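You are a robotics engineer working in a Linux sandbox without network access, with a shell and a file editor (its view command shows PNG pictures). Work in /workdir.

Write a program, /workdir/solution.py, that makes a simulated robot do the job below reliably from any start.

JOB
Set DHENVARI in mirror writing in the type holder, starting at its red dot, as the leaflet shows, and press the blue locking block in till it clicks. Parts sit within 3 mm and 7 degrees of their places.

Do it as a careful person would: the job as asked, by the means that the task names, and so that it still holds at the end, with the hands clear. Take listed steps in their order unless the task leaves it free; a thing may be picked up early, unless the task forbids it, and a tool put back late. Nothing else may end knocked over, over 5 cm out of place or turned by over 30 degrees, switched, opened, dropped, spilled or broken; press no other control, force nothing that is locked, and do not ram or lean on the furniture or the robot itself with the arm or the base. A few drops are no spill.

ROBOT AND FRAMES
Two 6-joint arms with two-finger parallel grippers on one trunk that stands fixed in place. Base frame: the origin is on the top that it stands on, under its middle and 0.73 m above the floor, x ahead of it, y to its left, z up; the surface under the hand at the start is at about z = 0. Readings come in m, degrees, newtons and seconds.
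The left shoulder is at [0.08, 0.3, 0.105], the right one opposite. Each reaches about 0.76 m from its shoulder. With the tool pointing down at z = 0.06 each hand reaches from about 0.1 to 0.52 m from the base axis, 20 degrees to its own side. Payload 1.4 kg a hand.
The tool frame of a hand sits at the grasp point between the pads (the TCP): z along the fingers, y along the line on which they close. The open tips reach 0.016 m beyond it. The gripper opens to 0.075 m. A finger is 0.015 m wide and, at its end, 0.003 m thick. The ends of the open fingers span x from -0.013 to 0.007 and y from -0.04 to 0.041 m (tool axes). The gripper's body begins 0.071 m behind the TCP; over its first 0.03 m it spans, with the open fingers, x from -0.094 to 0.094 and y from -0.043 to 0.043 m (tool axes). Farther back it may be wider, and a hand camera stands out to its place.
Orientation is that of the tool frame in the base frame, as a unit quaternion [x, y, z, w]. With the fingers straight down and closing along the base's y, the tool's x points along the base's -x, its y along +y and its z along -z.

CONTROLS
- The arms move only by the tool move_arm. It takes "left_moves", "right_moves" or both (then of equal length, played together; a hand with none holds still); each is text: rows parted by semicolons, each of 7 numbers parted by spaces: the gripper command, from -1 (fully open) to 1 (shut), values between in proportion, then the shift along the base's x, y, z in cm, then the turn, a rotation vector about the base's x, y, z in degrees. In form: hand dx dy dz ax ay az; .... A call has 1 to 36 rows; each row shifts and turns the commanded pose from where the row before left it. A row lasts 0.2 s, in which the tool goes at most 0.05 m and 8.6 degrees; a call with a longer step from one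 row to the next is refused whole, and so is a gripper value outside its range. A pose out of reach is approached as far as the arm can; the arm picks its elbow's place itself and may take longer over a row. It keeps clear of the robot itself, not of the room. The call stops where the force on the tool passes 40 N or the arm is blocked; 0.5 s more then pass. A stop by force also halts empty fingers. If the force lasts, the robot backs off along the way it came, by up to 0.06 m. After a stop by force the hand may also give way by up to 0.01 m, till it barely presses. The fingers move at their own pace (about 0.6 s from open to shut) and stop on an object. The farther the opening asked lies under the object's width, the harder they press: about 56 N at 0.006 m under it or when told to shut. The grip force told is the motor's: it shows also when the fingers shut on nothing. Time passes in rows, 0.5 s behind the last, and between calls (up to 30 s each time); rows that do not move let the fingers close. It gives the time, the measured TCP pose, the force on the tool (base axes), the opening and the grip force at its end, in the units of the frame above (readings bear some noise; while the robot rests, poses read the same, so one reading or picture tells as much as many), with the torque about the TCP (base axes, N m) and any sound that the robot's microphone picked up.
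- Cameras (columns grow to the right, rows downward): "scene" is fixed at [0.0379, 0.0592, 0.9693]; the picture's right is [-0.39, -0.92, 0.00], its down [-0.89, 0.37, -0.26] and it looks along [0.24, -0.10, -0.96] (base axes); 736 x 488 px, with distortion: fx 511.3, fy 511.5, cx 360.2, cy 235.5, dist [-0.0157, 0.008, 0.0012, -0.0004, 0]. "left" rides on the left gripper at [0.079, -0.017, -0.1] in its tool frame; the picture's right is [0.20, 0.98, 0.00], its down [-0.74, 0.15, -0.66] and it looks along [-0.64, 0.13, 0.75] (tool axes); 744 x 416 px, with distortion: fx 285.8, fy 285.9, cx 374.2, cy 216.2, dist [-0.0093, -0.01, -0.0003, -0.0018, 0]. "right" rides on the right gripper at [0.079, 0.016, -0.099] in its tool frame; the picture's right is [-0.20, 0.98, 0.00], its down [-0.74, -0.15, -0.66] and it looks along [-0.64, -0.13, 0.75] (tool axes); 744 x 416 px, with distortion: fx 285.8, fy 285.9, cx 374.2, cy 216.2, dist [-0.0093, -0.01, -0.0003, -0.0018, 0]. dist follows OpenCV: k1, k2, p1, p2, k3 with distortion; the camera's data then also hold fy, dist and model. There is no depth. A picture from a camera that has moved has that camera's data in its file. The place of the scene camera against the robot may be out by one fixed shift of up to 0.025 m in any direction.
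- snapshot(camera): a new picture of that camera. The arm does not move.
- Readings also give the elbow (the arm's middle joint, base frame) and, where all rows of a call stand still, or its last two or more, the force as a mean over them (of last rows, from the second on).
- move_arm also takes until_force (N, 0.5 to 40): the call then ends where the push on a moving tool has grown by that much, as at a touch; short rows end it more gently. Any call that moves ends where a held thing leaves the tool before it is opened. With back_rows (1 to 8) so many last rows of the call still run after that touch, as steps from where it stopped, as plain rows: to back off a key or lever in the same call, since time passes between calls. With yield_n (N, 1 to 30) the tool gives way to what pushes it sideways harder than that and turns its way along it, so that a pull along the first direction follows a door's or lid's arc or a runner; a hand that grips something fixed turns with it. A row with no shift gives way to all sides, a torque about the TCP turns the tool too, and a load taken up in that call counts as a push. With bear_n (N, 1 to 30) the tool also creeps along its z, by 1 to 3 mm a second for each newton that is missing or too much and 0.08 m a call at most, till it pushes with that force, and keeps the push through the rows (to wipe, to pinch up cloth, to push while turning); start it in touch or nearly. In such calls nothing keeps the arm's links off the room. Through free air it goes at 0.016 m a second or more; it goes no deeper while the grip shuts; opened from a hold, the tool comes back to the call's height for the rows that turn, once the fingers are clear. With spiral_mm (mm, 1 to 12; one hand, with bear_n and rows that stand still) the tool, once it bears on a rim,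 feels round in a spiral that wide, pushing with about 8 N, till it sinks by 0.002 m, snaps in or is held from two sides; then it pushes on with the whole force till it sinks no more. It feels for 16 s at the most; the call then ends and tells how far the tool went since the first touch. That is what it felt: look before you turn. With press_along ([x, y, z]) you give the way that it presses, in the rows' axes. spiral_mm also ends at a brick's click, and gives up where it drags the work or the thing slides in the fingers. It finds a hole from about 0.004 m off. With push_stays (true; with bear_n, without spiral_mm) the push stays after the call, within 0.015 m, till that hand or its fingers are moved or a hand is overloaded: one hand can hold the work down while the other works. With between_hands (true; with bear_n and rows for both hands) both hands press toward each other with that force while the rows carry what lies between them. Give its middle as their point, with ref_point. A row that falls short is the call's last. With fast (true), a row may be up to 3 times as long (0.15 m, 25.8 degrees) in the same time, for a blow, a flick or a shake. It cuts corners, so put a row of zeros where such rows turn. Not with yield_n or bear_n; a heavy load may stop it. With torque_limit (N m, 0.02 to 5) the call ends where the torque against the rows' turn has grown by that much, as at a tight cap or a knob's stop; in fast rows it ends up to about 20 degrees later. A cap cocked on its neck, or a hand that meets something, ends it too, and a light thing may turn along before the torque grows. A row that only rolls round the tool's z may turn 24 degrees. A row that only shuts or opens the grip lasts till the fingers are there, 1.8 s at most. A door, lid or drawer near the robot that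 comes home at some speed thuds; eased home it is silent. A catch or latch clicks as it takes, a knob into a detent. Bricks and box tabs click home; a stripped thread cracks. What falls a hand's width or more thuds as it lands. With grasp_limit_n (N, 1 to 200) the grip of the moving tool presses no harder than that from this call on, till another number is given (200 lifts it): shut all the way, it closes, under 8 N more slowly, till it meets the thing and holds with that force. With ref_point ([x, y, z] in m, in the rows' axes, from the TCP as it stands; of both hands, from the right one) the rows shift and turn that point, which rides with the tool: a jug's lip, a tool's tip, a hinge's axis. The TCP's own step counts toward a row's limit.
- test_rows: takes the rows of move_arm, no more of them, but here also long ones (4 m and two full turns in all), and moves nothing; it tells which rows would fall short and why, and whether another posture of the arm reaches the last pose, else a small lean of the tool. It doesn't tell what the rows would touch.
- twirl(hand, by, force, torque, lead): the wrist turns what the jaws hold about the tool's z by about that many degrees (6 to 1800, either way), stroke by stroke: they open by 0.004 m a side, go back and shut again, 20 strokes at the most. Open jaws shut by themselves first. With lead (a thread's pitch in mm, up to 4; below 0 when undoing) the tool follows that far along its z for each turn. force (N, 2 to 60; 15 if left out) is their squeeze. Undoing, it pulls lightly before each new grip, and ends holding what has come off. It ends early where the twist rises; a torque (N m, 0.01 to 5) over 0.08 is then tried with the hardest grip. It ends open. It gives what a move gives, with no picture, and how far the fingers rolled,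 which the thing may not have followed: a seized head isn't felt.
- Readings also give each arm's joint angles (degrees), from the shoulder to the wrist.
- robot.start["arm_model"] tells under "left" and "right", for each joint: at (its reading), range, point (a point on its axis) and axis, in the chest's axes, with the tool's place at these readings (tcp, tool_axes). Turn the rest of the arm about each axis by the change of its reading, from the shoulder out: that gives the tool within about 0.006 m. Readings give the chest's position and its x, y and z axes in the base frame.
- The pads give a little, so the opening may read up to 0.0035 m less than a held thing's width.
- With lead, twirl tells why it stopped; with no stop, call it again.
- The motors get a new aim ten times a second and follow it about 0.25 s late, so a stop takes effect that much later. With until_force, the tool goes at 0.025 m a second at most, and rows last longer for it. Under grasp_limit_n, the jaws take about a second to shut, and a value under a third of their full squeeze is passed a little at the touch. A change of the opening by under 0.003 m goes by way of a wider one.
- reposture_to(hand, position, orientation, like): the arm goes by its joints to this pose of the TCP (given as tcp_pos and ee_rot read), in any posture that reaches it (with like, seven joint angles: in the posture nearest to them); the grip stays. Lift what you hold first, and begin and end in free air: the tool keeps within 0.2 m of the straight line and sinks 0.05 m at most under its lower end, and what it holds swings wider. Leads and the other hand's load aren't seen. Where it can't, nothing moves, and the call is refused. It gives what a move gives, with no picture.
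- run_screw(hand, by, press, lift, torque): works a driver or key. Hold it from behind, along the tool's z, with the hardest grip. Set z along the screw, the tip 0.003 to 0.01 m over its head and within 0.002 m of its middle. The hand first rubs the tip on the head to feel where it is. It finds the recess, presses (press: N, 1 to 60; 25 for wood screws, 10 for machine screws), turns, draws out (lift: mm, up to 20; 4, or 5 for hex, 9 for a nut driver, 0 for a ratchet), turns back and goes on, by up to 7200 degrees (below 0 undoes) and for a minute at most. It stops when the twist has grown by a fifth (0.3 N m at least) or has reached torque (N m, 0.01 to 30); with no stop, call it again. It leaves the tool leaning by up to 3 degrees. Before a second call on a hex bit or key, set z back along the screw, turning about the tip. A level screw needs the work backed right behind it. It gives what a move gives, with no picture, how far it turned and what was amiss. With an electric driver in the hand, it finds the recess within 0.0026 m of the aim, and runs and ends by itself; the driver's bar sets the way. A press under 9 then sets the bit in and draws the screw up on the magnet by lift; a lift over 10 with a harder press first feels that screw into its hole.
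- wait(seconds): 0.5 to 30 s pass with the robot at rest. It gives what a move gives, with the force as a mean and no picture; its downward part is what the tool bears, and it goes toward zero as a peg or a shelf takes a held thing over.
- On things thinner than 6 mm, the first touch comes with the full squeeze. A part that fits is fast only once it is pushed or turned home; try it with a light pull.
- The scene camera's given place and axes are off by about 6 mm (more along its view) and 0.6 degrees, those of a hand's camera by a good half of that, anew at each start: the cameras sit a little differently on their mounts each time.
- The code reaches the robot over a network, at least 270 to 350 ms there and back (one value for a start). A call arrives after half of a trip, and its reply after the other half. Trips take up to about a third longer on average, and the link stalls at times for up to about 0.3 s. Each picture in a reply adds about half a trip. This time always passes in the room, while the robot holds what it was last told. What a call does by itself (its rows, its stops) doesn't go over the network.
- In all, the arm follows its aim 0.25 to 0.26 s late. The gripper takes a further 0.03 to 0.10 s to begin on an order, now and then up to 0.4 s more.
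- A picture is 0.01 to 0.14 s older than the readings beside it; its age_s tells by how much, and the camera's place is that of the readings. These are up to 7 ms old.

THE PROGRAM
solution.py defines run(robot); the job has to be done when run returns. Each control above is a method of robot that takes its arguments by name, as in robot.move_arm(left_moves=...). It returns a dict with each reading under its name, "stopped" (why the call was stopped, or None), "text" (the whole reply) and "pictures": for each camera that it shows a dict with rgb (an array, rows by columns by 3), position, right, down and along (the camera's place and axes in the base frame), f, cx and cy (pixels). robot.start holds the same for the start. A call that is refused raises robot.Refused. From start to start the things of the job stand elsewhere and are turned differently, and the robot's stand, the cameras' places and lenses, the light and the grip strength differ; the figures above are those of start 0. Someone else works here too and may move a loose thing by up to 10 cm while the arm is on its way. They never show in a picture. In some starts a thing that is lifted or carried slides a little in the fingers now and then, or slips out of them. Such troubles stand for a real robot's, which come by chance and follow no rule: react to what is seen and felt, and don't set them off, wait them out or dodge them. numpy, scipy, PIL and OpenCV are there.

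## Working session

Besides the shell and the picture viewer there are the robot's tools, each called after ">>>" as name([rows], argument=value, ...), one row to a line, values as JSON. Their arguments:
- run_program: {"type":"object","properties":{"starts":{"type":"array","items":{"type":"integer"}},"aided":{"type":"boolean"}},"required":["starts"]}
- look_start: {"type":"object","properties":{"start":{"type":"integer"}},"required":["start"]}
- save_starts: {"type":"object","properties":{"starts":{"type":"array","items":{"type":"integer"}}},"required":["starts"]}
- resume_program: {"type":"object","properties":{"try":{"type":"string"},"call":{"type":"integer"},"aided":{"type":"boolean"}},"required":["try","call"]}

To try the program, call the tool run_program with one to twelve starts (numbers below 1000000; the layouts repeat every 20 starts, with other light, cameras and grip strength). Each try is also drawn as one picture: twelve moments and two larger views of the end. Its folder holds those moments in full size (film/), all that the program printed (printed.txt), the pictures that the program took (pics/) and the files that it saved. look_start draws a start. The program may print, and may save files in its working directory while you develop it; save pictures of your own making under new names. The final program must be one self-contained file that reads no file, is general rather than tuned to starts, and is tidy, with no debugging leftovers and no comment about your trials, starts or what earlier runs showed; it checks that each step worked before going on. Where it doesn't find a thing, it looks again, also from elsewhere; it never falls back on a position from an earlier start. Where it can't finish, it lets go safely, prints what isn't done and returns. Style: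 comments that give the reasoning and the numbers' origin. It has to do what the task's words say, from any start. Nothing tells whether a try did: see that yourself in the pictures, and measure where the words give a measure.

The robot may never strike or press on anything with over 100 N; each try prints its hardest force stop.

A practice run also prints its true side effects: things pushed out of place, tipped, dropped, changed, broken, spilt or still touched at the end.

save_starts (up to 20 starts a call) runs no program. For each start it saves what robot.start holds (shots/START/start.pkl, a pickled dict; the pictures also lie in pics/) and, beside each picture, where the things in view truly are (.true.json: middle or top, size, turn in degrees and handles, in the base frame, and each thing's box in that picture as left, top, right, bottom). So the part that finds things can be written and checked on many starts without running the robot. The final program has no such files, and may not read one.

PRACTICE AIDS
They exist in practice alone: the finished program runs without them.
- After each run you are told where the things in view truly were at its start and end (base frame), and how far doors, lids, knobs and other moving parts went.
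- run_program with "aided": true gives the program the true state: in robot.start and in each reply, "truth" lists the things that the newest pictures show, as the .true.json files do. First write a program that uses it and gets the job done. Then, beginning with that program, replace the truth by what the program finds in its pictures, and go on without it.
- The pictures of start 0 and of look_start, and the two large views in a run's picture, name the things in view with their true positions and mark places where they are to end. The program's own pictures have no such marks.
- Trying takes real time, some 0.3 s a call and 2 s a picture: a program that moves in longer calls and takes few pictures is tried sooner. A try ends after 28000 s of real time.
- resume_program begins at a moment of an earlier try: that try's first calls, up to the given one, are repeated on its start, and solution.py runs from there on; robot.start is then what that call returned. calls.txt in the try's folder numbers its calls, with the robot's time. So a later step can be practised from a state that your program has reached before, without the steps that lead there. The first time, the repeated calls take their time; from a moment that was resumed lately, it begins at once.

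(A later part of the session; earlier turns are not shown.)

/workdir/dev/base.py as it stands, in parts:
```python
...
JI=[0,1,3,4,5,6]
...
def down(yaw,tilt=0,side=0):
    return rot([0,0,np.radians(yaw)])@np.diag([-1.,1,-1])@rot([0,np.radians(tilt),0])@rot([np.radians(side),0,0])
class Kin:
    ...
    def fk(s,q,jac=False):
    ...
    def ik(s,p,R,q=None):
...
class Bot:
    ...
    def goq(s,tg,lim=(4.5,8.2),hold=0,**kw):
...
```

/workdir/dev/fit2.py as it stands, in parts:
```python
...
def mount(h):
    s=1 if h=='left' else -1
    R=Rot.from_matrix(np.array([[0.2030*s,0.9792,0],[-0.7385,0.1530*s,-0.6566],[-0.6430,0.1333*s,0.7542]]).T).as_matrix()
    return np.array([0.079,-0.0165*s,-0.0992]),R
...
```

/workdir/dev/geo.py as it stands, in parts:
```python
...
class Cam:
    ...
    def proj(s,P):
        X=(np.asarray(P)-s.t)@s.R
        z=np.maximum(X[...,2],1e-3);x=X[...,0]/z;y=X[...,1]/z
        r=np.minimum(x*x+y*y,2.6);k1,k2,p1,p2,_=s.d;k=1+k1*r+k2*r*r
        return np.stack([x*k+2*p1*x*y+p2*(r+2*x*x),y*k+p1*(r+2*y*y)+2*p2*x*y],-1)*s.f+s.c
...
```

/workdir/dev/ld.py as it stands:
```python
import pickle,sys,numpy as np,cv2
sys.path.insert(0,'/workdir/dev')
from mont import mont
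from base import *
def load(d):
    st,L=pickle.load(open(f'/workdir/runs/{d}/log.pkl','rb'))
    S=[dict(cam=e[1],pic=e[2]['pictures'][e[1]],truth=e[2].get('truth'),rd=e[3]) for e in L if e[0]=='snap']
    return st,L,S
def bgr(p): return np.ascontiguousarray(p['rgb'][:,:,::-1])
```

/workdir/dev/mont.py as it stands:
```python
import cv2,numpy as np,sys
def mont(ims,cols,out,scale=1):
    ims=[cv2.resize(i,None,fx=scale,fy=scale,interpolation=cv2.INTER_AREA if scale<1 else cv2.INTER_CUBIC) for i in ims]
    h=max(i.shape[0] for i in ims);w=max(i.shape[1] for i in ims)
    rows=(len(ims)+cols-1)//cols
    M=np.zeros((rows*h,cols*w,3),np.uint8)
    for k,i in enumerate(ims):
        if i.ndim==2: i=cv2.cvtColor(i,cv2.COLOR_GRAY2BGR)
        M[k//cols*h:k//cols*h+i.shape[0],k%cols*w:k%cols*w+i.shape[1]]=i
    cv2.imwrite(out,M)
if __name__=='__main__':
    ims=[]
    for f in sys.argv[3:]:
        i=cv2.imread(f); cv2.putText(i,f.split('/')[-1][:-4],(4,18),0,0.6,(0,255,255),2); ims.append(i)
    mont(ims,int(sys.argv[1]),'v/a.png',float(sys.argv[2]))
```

```bash
cd /workdir; cat runs/005_start11/out.txt;python -c "
import sys; sys.path.insert(0,'dev')
from ld import *
st,L,S=load('005_start11'); mont([bgr(S[i]['pic']) for i in (0,1,2,3,8,18)],2,'v/a.png')
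"
```

```text
left [300.  60. 160.] err [ 1.3  1.3 -2. ] [0.5 0.4 0.9] F [-1.2, -0.4, 0.0] None op 0.0751 0.1
right [ 300. -120.  100.] err [ 1.2  1.3 -2.1] [-0.   0.6  0.2] F [2.3, -0.6, -0.2] None op 0.0752 0.0
right [ 300. -120.  100.] err [ 1.4  0.3 -1.3] [-0.1  0.2 -0.6] F [4.6, 3.3, 1.1] None op 0.0752 0.0
right [ 300. -120.  100.] err [ 1.4  0.  -0.8] [-0.1  0.1 -0.5] F [1.7, -0.1, 0.8] None op 0.0752 0.1
right [ 330. -100.  100.] err [-2.1  1.1  2. ] [ 0.1 -0.3  0.7] F [-6.8, -3.3, -2.0] None op 0.0752 0.1
left [300. 300. 100.] err [-1.7 -1.5 -0.1] [-0.3 -0.3 -0.7] F [-2.0, -1.9, -2.0] None op 0.0751 0.0
(-1, 0.0752, 0.0751)
(-0.5, 0.0563, 0.056)
(0, 0.0382, 0.038)
(0.3, 0.0258, 0.026)
(0.6, 0.015, 0.015)
(1, 0.0001, 0.0)
right [278. -30.  75.] err [ 1.4 -0.4  4.7] [ 0.6 -0.3 -0.6] F [-1.3, -4.3, -1.3] None op 0.0001 38.9
right [278. -30.  60.] err [ 1.6 -0.4  6.9] [ 0.6 -0.2 -0.6] F [0.9, 0.0, 1.0] None op 0.0001 38.4
right [278. -30.  55.] err [ 1.7 -0.1  6.4] [ 0.6 -0.4 -0.6] F [1.8, 0.1, 2.0] None op 0.0001 38.6
right [278. -30.  50.] err [1.9 0.3 5.9] [ 0.6 -0.3 -0.6] F [0.8, 1.2, 1.3] None op 0.0001 38.9
right [278. -30.  45.] err [2.3 1.1 5.6] [ 0.7 -0.4 -0.6] F [0.2, 0.2, 1.6] None op 0.0001 38.5
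right [278. -30.  40.] err [ 2.2  1.2 10.1] [ 0.7 -0.4 -0.6] F [2.2, 2.8, 6.6] None op 0.0001 38.6
right [278. -30.  30.] err [ 1.9  1.2 19.6] [ 0.7 -0.9 -0.3] F [1.3, 2.2, 11.9] None op 0.0001 38.6
right [278. -30.  20.] err [ 2.   0.8 29.1] [ 1.4 -1.5 -0.5] F [-0.8, 1.3, 13.9] None op 0.0001 39.3
right [278. -30.  10.] err [ 2.6  0.4 38.8] [ 1.3 -1.8 -0.3] F [0.1, 2.7, 19.5] None op 0.0001 38.8
right [278. -30.   0.] err [ 2.5  0.3 48.2] [ 1.5 -2.4 -0.2] F [-1.5, 1.6, 23.3] None op 0.0001 38.8
right [278. -30.  30.] err [ 2.7  0.2 19.6] [ 0.9 -2.  -0.2] F [-0.7, -1.2, 9.2] None op 0.0001 38.1
right [278. -30.  50.] err [ 0.9 -1.6  4.9] [ 0.2 -1.1 -0.2] F [-4.5, -4.6, -1.1] None op 0.0001 38.1
right [278. -30.  60.] err [ 1.  -1.3  2.3] [ 0.1 -0.9 -0.2] F [-4.3, -4.9, -2.4] None op 0.0001 39.0
right [303.   0.  60.] err [-3.3 -0.6  3.7] [ 0.1 -0.9 -0.2] F [-6.2, -7.3, -1.9] None op 0.0001 38.9
right [303.   0.  50.] err [-0.5  1.5  8.2] [ 0.4 -1.1 -0.2] F [-0.8, 0.7, 1.5] None op 0.0001 38.4
right [303.   0.  45.] err [-0.2  1.2  6.7] [ 0.2 -1.  -0.2] F [1.3, 1.8, 1.2] None op 0.0001 38.5
right [303.   0.  40.] err [-0.5  0.8  7. ] [ 0.2 -1.  -0.2] F [-0.2, 0.6, 1.5] None op 0.0001 38.4
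right [303.   0.  35.] err [-0.3  0.7  6.6] [ 0.2 -1.  -0.2] F [-0.3, 1.3, 2.0] None op 0.0001 39.3
right [303.   0.  30.] err [-0.3  1.1 10.4] [ 0.2 -1.  -0.2] F [-0.9, 1.8, 4.4] None op 0.0001 38.5
right [303.   0.  42.] err [-1.1 -0.4  1.6] [-0.2 -0.7 -0.2] F [-3.6, -3.9, -1.1] None op 0.0001 38.4
right [310.   0.  42.] err [-0.6 -0.1  2.5] [ 0.1 -0.9 -0.1] F [-3.5, -3.3, -0.3] None op 0.0001 38.7
right [320.   0.  42.] err [-8.6  0.3  2.6] [-0.2  0.5 -0.2] F [-5.1, -4.2, -1.0] None op 0.0001 38.6
right [330.   0.  42.] err [-17.6   0.2   2.7] [-0.4  2.3 -0.2] F [-7.1, -4.0, -0.7] None op 0.0001 38.5
right [345.   0.  42.] err [-31.5   0.3   3.1] [-0.7  5.1 -0.2] F [-9.5, -3.6, 0.6] None op 0.0001 38.7
right [303.   0.  42.] err [ 4.1  0.2 -0.9] [ 0.2  0.5 -0.4] F [5.1, 4.2, 2.3] None op 0.0001 38.6
right [303. -50.  42.] err [ 0.6  9.7 -1.1] [ 1.1  0.1 -0. ] F [-0.4, 3.2, -1.2] None op 0.0001 38.4
right [303. -60.  42.] err [ 0.3  9.9 -1.3] [ 1.1  0.2 -0. ] F [2.0, 4.3, 1.0] None op 0.0001 38.7
right [303. -70.  42.] err [-0.9 10.7 -0.9] [1.3 0.2 0.2] F [1.9, 5.2, 1.0] None op 0.0001 38.4
right [303. -80.  42.] err [-0.7 19.5 -1. ] [2.9 0.  0.5] F [0.6, 7.2, 1.4] None op 0.0001 38.5
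right [303. -95.  42.] err [-0.8 33.3 -1. ] [ 6.2 -0.1  1. ] F [-0.4, 10.1, 0.4] None op 0.0001 38.7
right [303. -50.  42.] err [-0.8  1.3  2. ] [ 1.1  0.2 -0.2] F [-3.5, -4.7, -1.9] None op 0.0001 38.4
right [303. -50. 100.] err [-1.1 -0.2 -8.3] [-0.5  1.3 -0.2] F [-3.2, -2.4, -3.0] None op 0.0001 38.8
```

View /workdir/v/a.png

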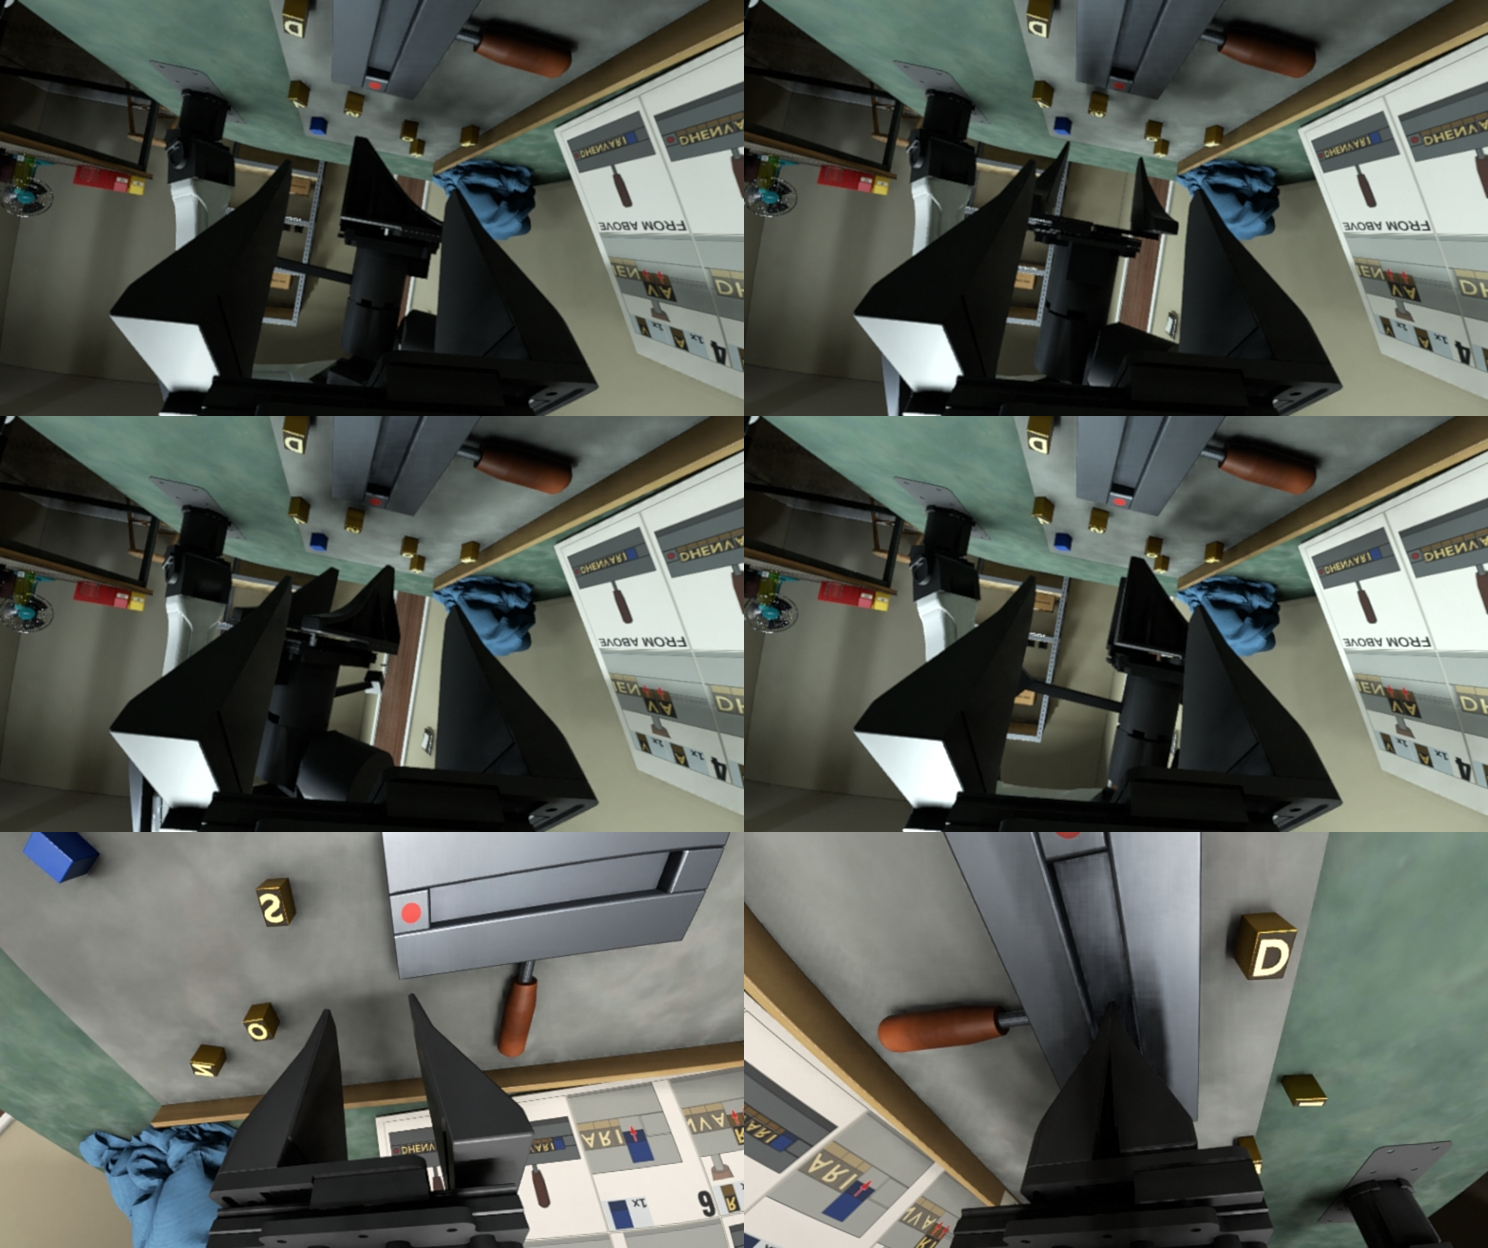

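```bash
cd /workdir; cat > dev/e4.py <<'EOF'
def run(robot):
    b=Bot(robot); rng=np.random.default_rng(1); O=[]
    P={'right':np.array([0.303,-0.04,0.08]),'left':np.array([0.303,0.3,0.08])};R={'right':down(90),'left':down(-90)}
    def meas(h):
        r=b.last
        return b.k[h].ik(np.array(r[h+'_tcp_pos']),Rot.from_quat(r[h+'_ee_rot']).as_matrix(),np.radians(r[h+'_joint angles'])[JI])
    def path(qs,tag):
        q0={h:meas(h) for h in P};c0=dict(b.q)
        rows={h:b.rows(h,qs[h]) for h in P}
        r=robot.move_arm(**{h+'_moves':';'.join(' '.join('%.4f'%v for v in x) for x in rw) for h,rw in rows.items()})
        b.last=r
        for h in P:
            b.q[h]=qs[h][-1]; O.append((tag,h,c0[h],q0[h],np.array(qs[h]),meas(h),r['clock']))
    base={h:b.k[h].ik(P[h],R[h]) for h in P}
    b.goq(base)
    # single-row steps of all joints, same direction, then reversed
    for size in (0.25,0.6):
        for sg in (1,-1):
            d=np.radians([1,1,-1,1,1,1])*size*sg
            for i in range(int(3.0/size)): path({h:[b.q[h]+d] for h in P},'step%.2f'%size)
    # runs of different speed
    for n,size in ((2,3),(4,3),(10,3),(1,2)):
        for rep in range(3):
            sg=rng.choice([-1,1],6)
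            path({h:list(np.linspace(b.q[h],base[h]-np.radians(size*sg/2),4)[1:]) for h in P},'back')
            path({h:list(np.linspace(b.q[h],base[h]+np.radians(size*sg/2),n+1)[1:]) for h in P},'run%d'%n)
    # decaying dither about the aim
    for amps in ([1.6,-1.4,1.2,-1.0,0.8,-0.6,0.4,0],[1.3,1.3,-1.1,-1.1,.9,.9,-.7,-.7,.5,.5,0]):
        for rep in range(6):
            t={h:base[h]+np.radians(rng.uniform(-1,1,6)) for h in P}
            path({h:[t[h]+np.radians(a)*np.array([.5,1,-1,.8,.7,.7]) for a in amps] for h in P},'dith%d'%len(amps))
    pickle.dump((robot.start,O),open('log.pkl','wb'))
EOF
cat dev/base.py dev/e4.py > solution.py
```

```text
(no output)
```

>>> run_program(starts=[11,4])

```text
start 11: the program ran to its end; ended at 117 s after 71 calls; force stops 0; side effects: none; picture: runs/006_start11/film.png
truly, at the start (base frame, m): letter d slug middle [0.236, -0.016, 0.024], turned -5.0 degrees; letter h slug middle [0.441, 0.293, 0.024], turned 2.0 degrees; letter e slug middle [0.22, 0.158, 0.024], turned -174.0 degrees; letter n slug middle [0.4, -0.254, 0.024], turned 160.0 degrees; letter v slug middle [0.224, -0.151, 0.024], turned -150.0 degrees; letter a slug middle [0.316, 0.313, 0.024], turned -152.0 degrees; letter r slug middle [0.443, -0.162, 0.024], turned 161.0 degrees; letter i slug middle [0.189, 0.096, 0.012], turned -95.0 degrees; locking block middle [0.243, -0.25, 0.023], turned -66.0 degrees; letter o slug middle [0.368, -0.19, 0.024], turned -90.0 degrees; letter s slug middle [0.288, -0.145, 0.024], turned -96.0 degrees; blue t-shirt middle [0.605, -0.392, 0.044]; orange polishing cloth middle [0.566, 0.451, 0.021]; leaflet middle [0.614, 0.09, 0.133], turned -85.0 degrees; type kit board middle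 [0.343, 0.005, 0.018], turned -90.0 degrees; type holder middle [0.348, 0.005, 0.023], turned -90.0 degrees
truly, at the end (base frame, m): letter d slug middle [0.236, -0.016, 0.024], turned -5.0 degrees; letter h slug middle [0.441, 0.293, 0.024], turned 2.0 degrees; letter e slug middle [0.22, 0.158, 0.024], turned -174.0 degrees; letter n slug middle [0.4, -0.254, 0.024], turned 160.0 degrees; letter v slug middle [0.224, -0.151, 0.024], turned -150.0 degrees; letter a slug middle [0.316, 0.313, 0.024], turned -152.0 degrees; letter r slug middle [0.443, -0.162, 0.024], turned 161.0 degrees; letter i slug middle [0.189, 0.096, 0.012], turned -95.0 degrees; type holder middle [0.348, 0.005, 0.023], turned -90.0 degrees; type kit board middle [0.343, 0.005, 0.018], turned -90.0 degrees; letter s slug middle [0.288, -0.145, 0.024], turned -96.0 degrees; orange polishing cloth middle [0.566, 0.451, 0.021]; leaflet middle [0.614, 0.09, 0.133], turned -85.0 degrees

start 4: the program ran to its end; ended at 115 s after 71 calls; force stops 0; side effects: none; picture: runs/006_start4/film.png
truly, at the start (base frame, m): letter d slug middle [0.221, 0.225, 0.024], turned 18.0 degrees; letter h slug middle [0.286, 0.223, 0.024], turned -90.0 degrees; letter e slug middle [0.458, -0.031, 0.024], turned -176.0 degrees; letter n slug middle [0.332, 0.28, 0.024], turned -20.0 degrees; letter v slug middle [0.26, -0.248, 0.024], turned 75.0 degrees; letter a slug middle [0.378, 0.324, 0.024], turned -46.0 degrees; letter r slug middle [0.419, -0.19, 0.024], turned 164.0 degrees; letter i slug middle [0.227, 0.052, 0.024], turned -70.0 degrees; locking block middle [0.417, -0.081, 0.023], turned -138.0 degrees; blue t-shirt middle [0.605, -0.292, 0.044]; type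 kit board middle [0.343, 0.105, 0.018], turned -90.0 degrees; letter o slug middle [0.368, -0.09, 0.024], turned -90.0 degrees; type holder middle [0.348, 0.105, 0.023], turned -90.0 degrees; letter s slug middle [0.288, -0.045, 0.024], turned -96.0 degrees; orange polishing cloth middle [0.566, 0.551, 0.021]; leaflet middle [0.6, 0.04, 0.133], turned -88.0 degrees
truly, at the end (base frame, m): letter d slug middle [0.221, 0.225, 0.024], turned 18.0 degrees; letter h slug middle [0.286, 0.223, 0.024], turned -90.0 degrees; letter e slug middle [0.458, -0.031, 0.024], turned -176.0 degrees; letter n slug middle [0.332, 0.28, 0.024], turned -20.0 degrees; letter a slug middle [0.378, 0.324, 0.024], turned -46.0 degrees; letter r slug middle [0.419, -0.19, 0.024], turned 164.0 degrees; letter i slug middle [0.227, 0.052, 0.024], turned -70.0 degrees; locking block middle [0.417, -0.081, 0.023], turned -138.0 degrees; letter s slug middle [0.288, -0.045, 0.024], turned -96.0 degrees; letter o slug middle [0.368, -0.09, 0.024], turned -90.0 degrees; type holder middle [0.348, 0.105, 0.023], turned -90.0 degrees; type kit board middle [0.343, 0.105, 0.018], turned -90.0 degrees; leaflet middle [0.6, 0.04, 0.133], turned -88.0 degrees; orange polishing cloth middle [0.566, 0.551, 0.021]; blue t-shirt middle [0.605, -0.292, 0.044]
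```

```bash
cd /workdir; cat > dev/an4.py <<'EOF'
from ld import *
np.set_printoptions(precision=2,floatmode='fixed',sign=' ')
for d in('006_start11','006_start4'):
  st,O=pickle.load(open(f'runs/{d}/log.pkl','rb'))
  for h in('right','left'):
    k=Kin(st,h);print(d,h)
    X=[o for o in O if o[1]==h]
    if d=='006_start11' and h=='right':
      for tag,_,c0,q0,qs,q,t in X:
        if tag[:4]=='step': sg=np.sign(qs[-1]-c0);print(tag,'moved',np.degrees(q-q0)*sg,'lag',np.degrees(qs[-1]-q)*sg)
    for T in('step0.60','run1','run2','run4','run10'):
        A=np.array([np.degrees(o[4][-1]-o[5])*np.sign(o[4][-1]-o[2]) for o in X if o[0]==T]);print(T,A.mean(0),A.std(0))
    for T in('dith8','dith11'):
        A=np.array([np.degrees(o[4][-1]-o[5]) for o in X if o[0]==T]);B=np.array([k.fk(o[5])[0]-k.fk(o[4][-1])[0] for o in X if o[0]==T])*1e3;print(T,A.mean(0),A.std(0),B.mean(0),B.std(0))
EOF
python dev/an4.py
```

```text
006_start11 right
step0.25 moved [ 0.03 -0.00 -0.10 -0.09  0.00  0.03] lag [ 0.24  0.91  0.40  0.37  0.64 -0.17]
step0.25 moved [ 0.09  0.10 -0.01  0.01  0.10  0.01] lag [ 0.40  1.05  0.67  0.61  0.79  0.07]
step0.25 moved [ 0.42  0.82  0.54  0.70  0.46 -0.07] lag [ 0.23  0.48  0.37  0.16  0.58  0.39]
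step0.25 moved [ 0.11  0.07  0.07  0.03  0.23  0.28] lag [ 0.37  0.66  0.55  0.38  0.60  0.36]
step0.25 moved [ 0.39 -0.00 -0.05  0.14  0.55  0.39] lag [ 0.23  0.91  0.85  0.48  0.30  0.22]
step0.25 moved [ 0.16  0.54  0.46  0.38 -0.06  0.00] lag [ 0.32  0.62  0.63  0.36  0.61  0.47]
step0.25 moved [ 0.23  0.15  0.14  0.07  0.56  0.24] lag [ 0.33  0.72  0.75  0.53  0.30  0.48]
step0.25 moved [ 0.24  0.12  0.20  0.09 -0.01  0.24] lag [ 0.34  0.85  0.79  0.70  0.55  0.49]
step0.25 moved [ 0.43  0.40  0.56  0.59  0.51  0.44] lag [ 0.17  0.70  0.49  0.36  0.30  0.30]
step0.25 moved [ 0.19  0.25  0.30  0.42  0.06  0.20] lag [ 0.23  0.71  0.44  0.19  0.49  0.35]
step0.25 moved [ 0.39  0.04 -0.09 -0.15  0.46  0.40] lag [ 0.09  0.92  0.78  0.60  0.28  0.21]
step0.25 moved [ 0.14  0.41  0.60  0.66  0.04  0.23] lag [ 0.20  0.76  0.43  0.18  0.50  0.22]
step0.25 moved [ 0.09 -0.14 -0.23 -0.07  0.11  0.17] lag [-0.03 -0.36  0.05  0.13 -0.36 -0.15]
step0.25 moved [ 0.20  0.03  0.05  0.16  0.09  0.04] lag [ 0.02 -0.14  0.25  0.22 -0.20  0.06]
step0.25 moved [-0.04 -0.04 -0.09 -0.05  0.00 -0.04] lag [ 0.30  0.15  0.59  0.52  0.05  0.35]
step0.25 moved [ 0.17  0.03  0.45  0.43 -0.01  0.17] lag [ 0.38  0.37  0.38  0.34  0.31  0.43]
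step0.25 moved [ 0.24  0.02  0.47  0.49  0.22  0.17] lag [ 0.39  0.60  0.16  0.10  0.34  0.51]
step0.25 moved [ 0.24  0.05  0.06  0.03  0.10  0.24] lag [ 0.40  0.80  0.35  0.31  0.49  0.52]
step0.25 moved [ 0.39  0.18  0.10  0.24  0.52  0.32] lag [ 0.26  0.87  0.50  0.32  0.21  0.45]
step0.25 moved [ 0.08  0.28  0.38  0.21 -0.02  0.16] lag [ 0.44  0.85  0.37  0.35  0.49  0.54]
step0.25 moved [ 0.26  0.14  0.01  0.03  0.32  0.19] lag [ 0.43  0.95  0.61  0.57  0.42  0.61]
step0.25 moved [ 0.13  0.01  0.04  0.03 -0.00  0.13] lag [ 0.54  1.19  0.82  0.79  0.67  0.72]
step0.25 moved [ 0.50  0.50  0.52  0.45  0.51  0.51] lag [ 0.30  0.94  0.55  0.59  0.41  0.47]
step0.25 moved [ 0.36  0.32  0.27  0.47  0.51  0.21] lag [ 0.19  0.87  0.53  0.37  0.15  0.51]
step0.60 moved [ 0.28  0.09  0.06  0.12  0.21 -0.04] lag [ 0.14 -0.36  0.01  0.12  0.24  0.13]
step0.60 moved [ 0.43  0.04  0.08  0.31  0.30  0.59] lag [ 0.31  0.20  0.53  0.41  0.54  0.14]
step0.60 moved [ 0.66  0.04  0.56  0.50  0.57  0.50] lag [ 0.25  0.76  0.57  0.51  0.56  0.24]
step0.60 moved [ 0.60  0.41  0.20  0.38  0.71  0.62] lag [ 0.25  0.95  0.96  0.73  0.45  0.22]
step0.60 moved [ 0.62  0.82  1.04  0.82  0.70  0.65] lag [ 0.23  0.73  0.53  0.52  0.35  0.17]
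step0.60 moved [ 0.20  0.01  0.02  0.03  0.10  0.12] lag [ 0.17 -0.14  0.05  0.05  0.14  0.31]
step0.60 moved [ 0.36 -0.01 -0.09  0.01  0.44  0.37] lag [ 0.41  0.48  0.74  0.64  0.31  0.53]
step0.60 moved [ 0.53  0.15  0.97  1.01  0.31  0.46] lag [ 0.48  0.93  0.37  0.24  0.60  0.67]
step0.60 moved [ 0.81  0.79  0.62  0.64  0.68  0.82] lag [ 0.28  0.74  0.35  0.19  0.52  0.45]
step0.60 moved [ 0.34  0.19  0.26  0.38  0.53  0.51] lag [ 0.54  1.15  0.69  0.41  0.59  0.54]
step0.60 [ 0.31  0.54  0.48  0.38  0.43  0.34] [ 0.12  0.47  0.28  0.22  0.15  0.18]
run1 [ 0.33  0.65  0.25  0.26  0.44  0.37] [ 0.09  0.28  0.17  0.17  0.04  0.13]
run2 [ 0.16  0.97  0.57  0.23  0.34  0.37] [ 0.13  0.05  0.27  0.15  0.09  0.20]
run4 [ 0.26  0.77  0.56  0.57  0.49  0.36] [ 0.07  0.17  0.19  0.16  0.07  0.13]
run10 [ 0.38  0.95  0.50  0.47  0.53  0.35] [ 0.07  0.10  0.24  0.27  0.06  0.03]
dith8 [-0.02 -0.13 -0.13  0.16 -0.04 -0.04] [ 0.11  0.12  0.18  0.14  0.11  0.09] [-0.02  0.08 -1.32] [ 0.57  0.44  1.21]
dith11 [-0.03 -0.22  0.15 -0.08 -0.10 -0.12] [ 0.11  0.19  0.18  0.09  0.05  0.07] [ 0.15  0.14 -0.60] [ 0.84  0.50  0.89]
006_start11 left
step0.60 [ 0.23  0.40  0.42  0.31  0.33  0.37] [ 0.18  0.18  0.24  0.09  0.21  0.17]
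run1 [ 0.44  0.51  0.58  0.34  0.29  0.41] [ 0.10  0.29  0.16  0.15  0.16  0.08]
run2 [ 0.22  0.61  0.71  0.25  0.34  0.15] [ 0.27  0.18  0.10  0.13  0.10  0.13]
run4 [ 0.27  0.36  0.39  0.37  0.62  0.55] [ 0.29  0.13  0.23  0.02  0.04  0.14]
run10 [ 0.24  0.60  0.55  0.37  0.28  0.50] [ 0.23  0.14  0.10  0.06  0.11  0.16]
dith8 [ 0.01 -0.12 -0.08  0.05  0.10  0.01] [ 0.12  0.09  0.10  0.06  0.06  0.11] [-0.31 -0.17 -0.91] [ 0.59  0.42  0.52]
dith11 [ 0.02 -0.10 -0.23  0.01 -0.02  0.08] [ 0.11  0.13  0.15  0.11  0.09  0.15] [-1.05  0.37 -1.37] [ 0.38  0.43  0.37]
006_start4 right
step0.60 [ 0.27  0.44  0.38  0.28  0.40  0.43] [ 0.09  0.43  0.38  0.23  0.28  0.14]
run1 [ 0.27  0.88  0.49  0.30  0.44  0.23] [ 0.04  0.02  0.15  0.08  0.08  0.14]
run2 [ 0.14  0.82  0.58  0.31  0.52  0.51] [ 0.07  0.24  0.50  0.25  0.16  0.05]
run4 [ 0.31  0.79  0.64  0.42  0.55  0.48] [ 0.05  0.06  0.26  0.24  0.11  0.13]
run10 [ 0.17  0.86  0.54  0.34  0.47  0.33] [ 0.05  0.17  0.11  0.08  0.12  0.13]
dith8 [ 0.03 -0.03 -0.26  0.05 -0.02  0.03] [ 0.06  0.21  0.08  0.08  0.05  0.11] [-0.40 -0.95 -1.20] [ 0.42  0.26  1.17]
dith11 [ 0.11 -0.11 -0.08 -0.01 -0.10  0.06] [ 0.08  0.08  0.11  0.11  0.09  0.08] [ 0.49 -1.02 -0.87] [ 0.39  0.61  0.29]
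006_start4 left
step0.60 [ 0.23  0.39  0.43  0.26  0.31  0.24] [ 0.14  0.29  0.27  0.22  0.15  0.20]
run1 [ 0.29  0.58  0.61  0.22  0.14  0.51] [ 0.23  0.19  0.08  0.07  0.27  0.18]
run2 [ 0.30  0.48  0.61  0.29  0.43  0.32] [ 0.12  0.23  0.15  0.12  0.16  0.05]
run4 [ 0.29  0.51  0.39  0.21  0.28  0.15] [ 0.17  0.17  0.08  0.13  0.09  0.11]
run10 [ 0.34  0.52  0.46  0.29  0.16  0.38] [ 0.11  0.31  0.06  0.04  0.02  0.16]
dith8 [-0.04 -0.09 -0.04 -0.02  0.08  0.05] [ 0.06  0.12  0.09  0.10  0.07  0.10] [-0.33 -0.35 -0.54] [ 0.35  0.40  0.47]
dith11 [ 0.04 -0.23 -0.10  0.09  0.06  0.08] [ 0.04  0.09  0.08  0.12  0.14  0.12] [-0.17  0.05 -1.36] [ 0.68  0.46  0.56]
```

```bash
cd /workdir
cat > dev/fing.py <<'EOF'
from fit2 import *
st,L,S=load('005_start11')
def hulls(op):
    out=[]
    for sg in(-1,1):
        pts=[]
        for z,x0,x1,t in((0.016,-.005,.003,.002),(0.0,-.012,.006,.006),(-.03,-.04,.007,.016),(-.052,-.08,.007,.027),(-.066,-.09,.007,.027)):
            pts+=[(x,sg*(op/2+y),z) for x in(x0,x1) for y in(0,t)]
        out.append(np.array(pts))
    out.append(np.array([(x,y,z) for x in(-.09,.008) for y in(-.05,.05) for z in(-.062,-.1)]))
    return out
ims=[]
for i in(4,5,8,9,12,13):
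    s=S[i];h=s['cam'];c=Cam(s['pic']);mt,mR=mount(h);c.t=mt+([-.0042,.0014,-.004] if h=='right' else [-.003,.0012,0]);c.R=mR
    im=bgr(s['pic']);im=(255*(im/255)**0.6).astype(np.uint8)
    for H in hulls(s['rd'][h+'_opening']):
        cv2.polylines(im,[cv2.convexHull(c.proj(H).astype(np.int32))],True,(0,255,255))
    ims.append(im[130:,60:700])
mont(ims,2,'v/a.png',1.25)
EOF
python dev/fing.py
```

```text
(no output)
```

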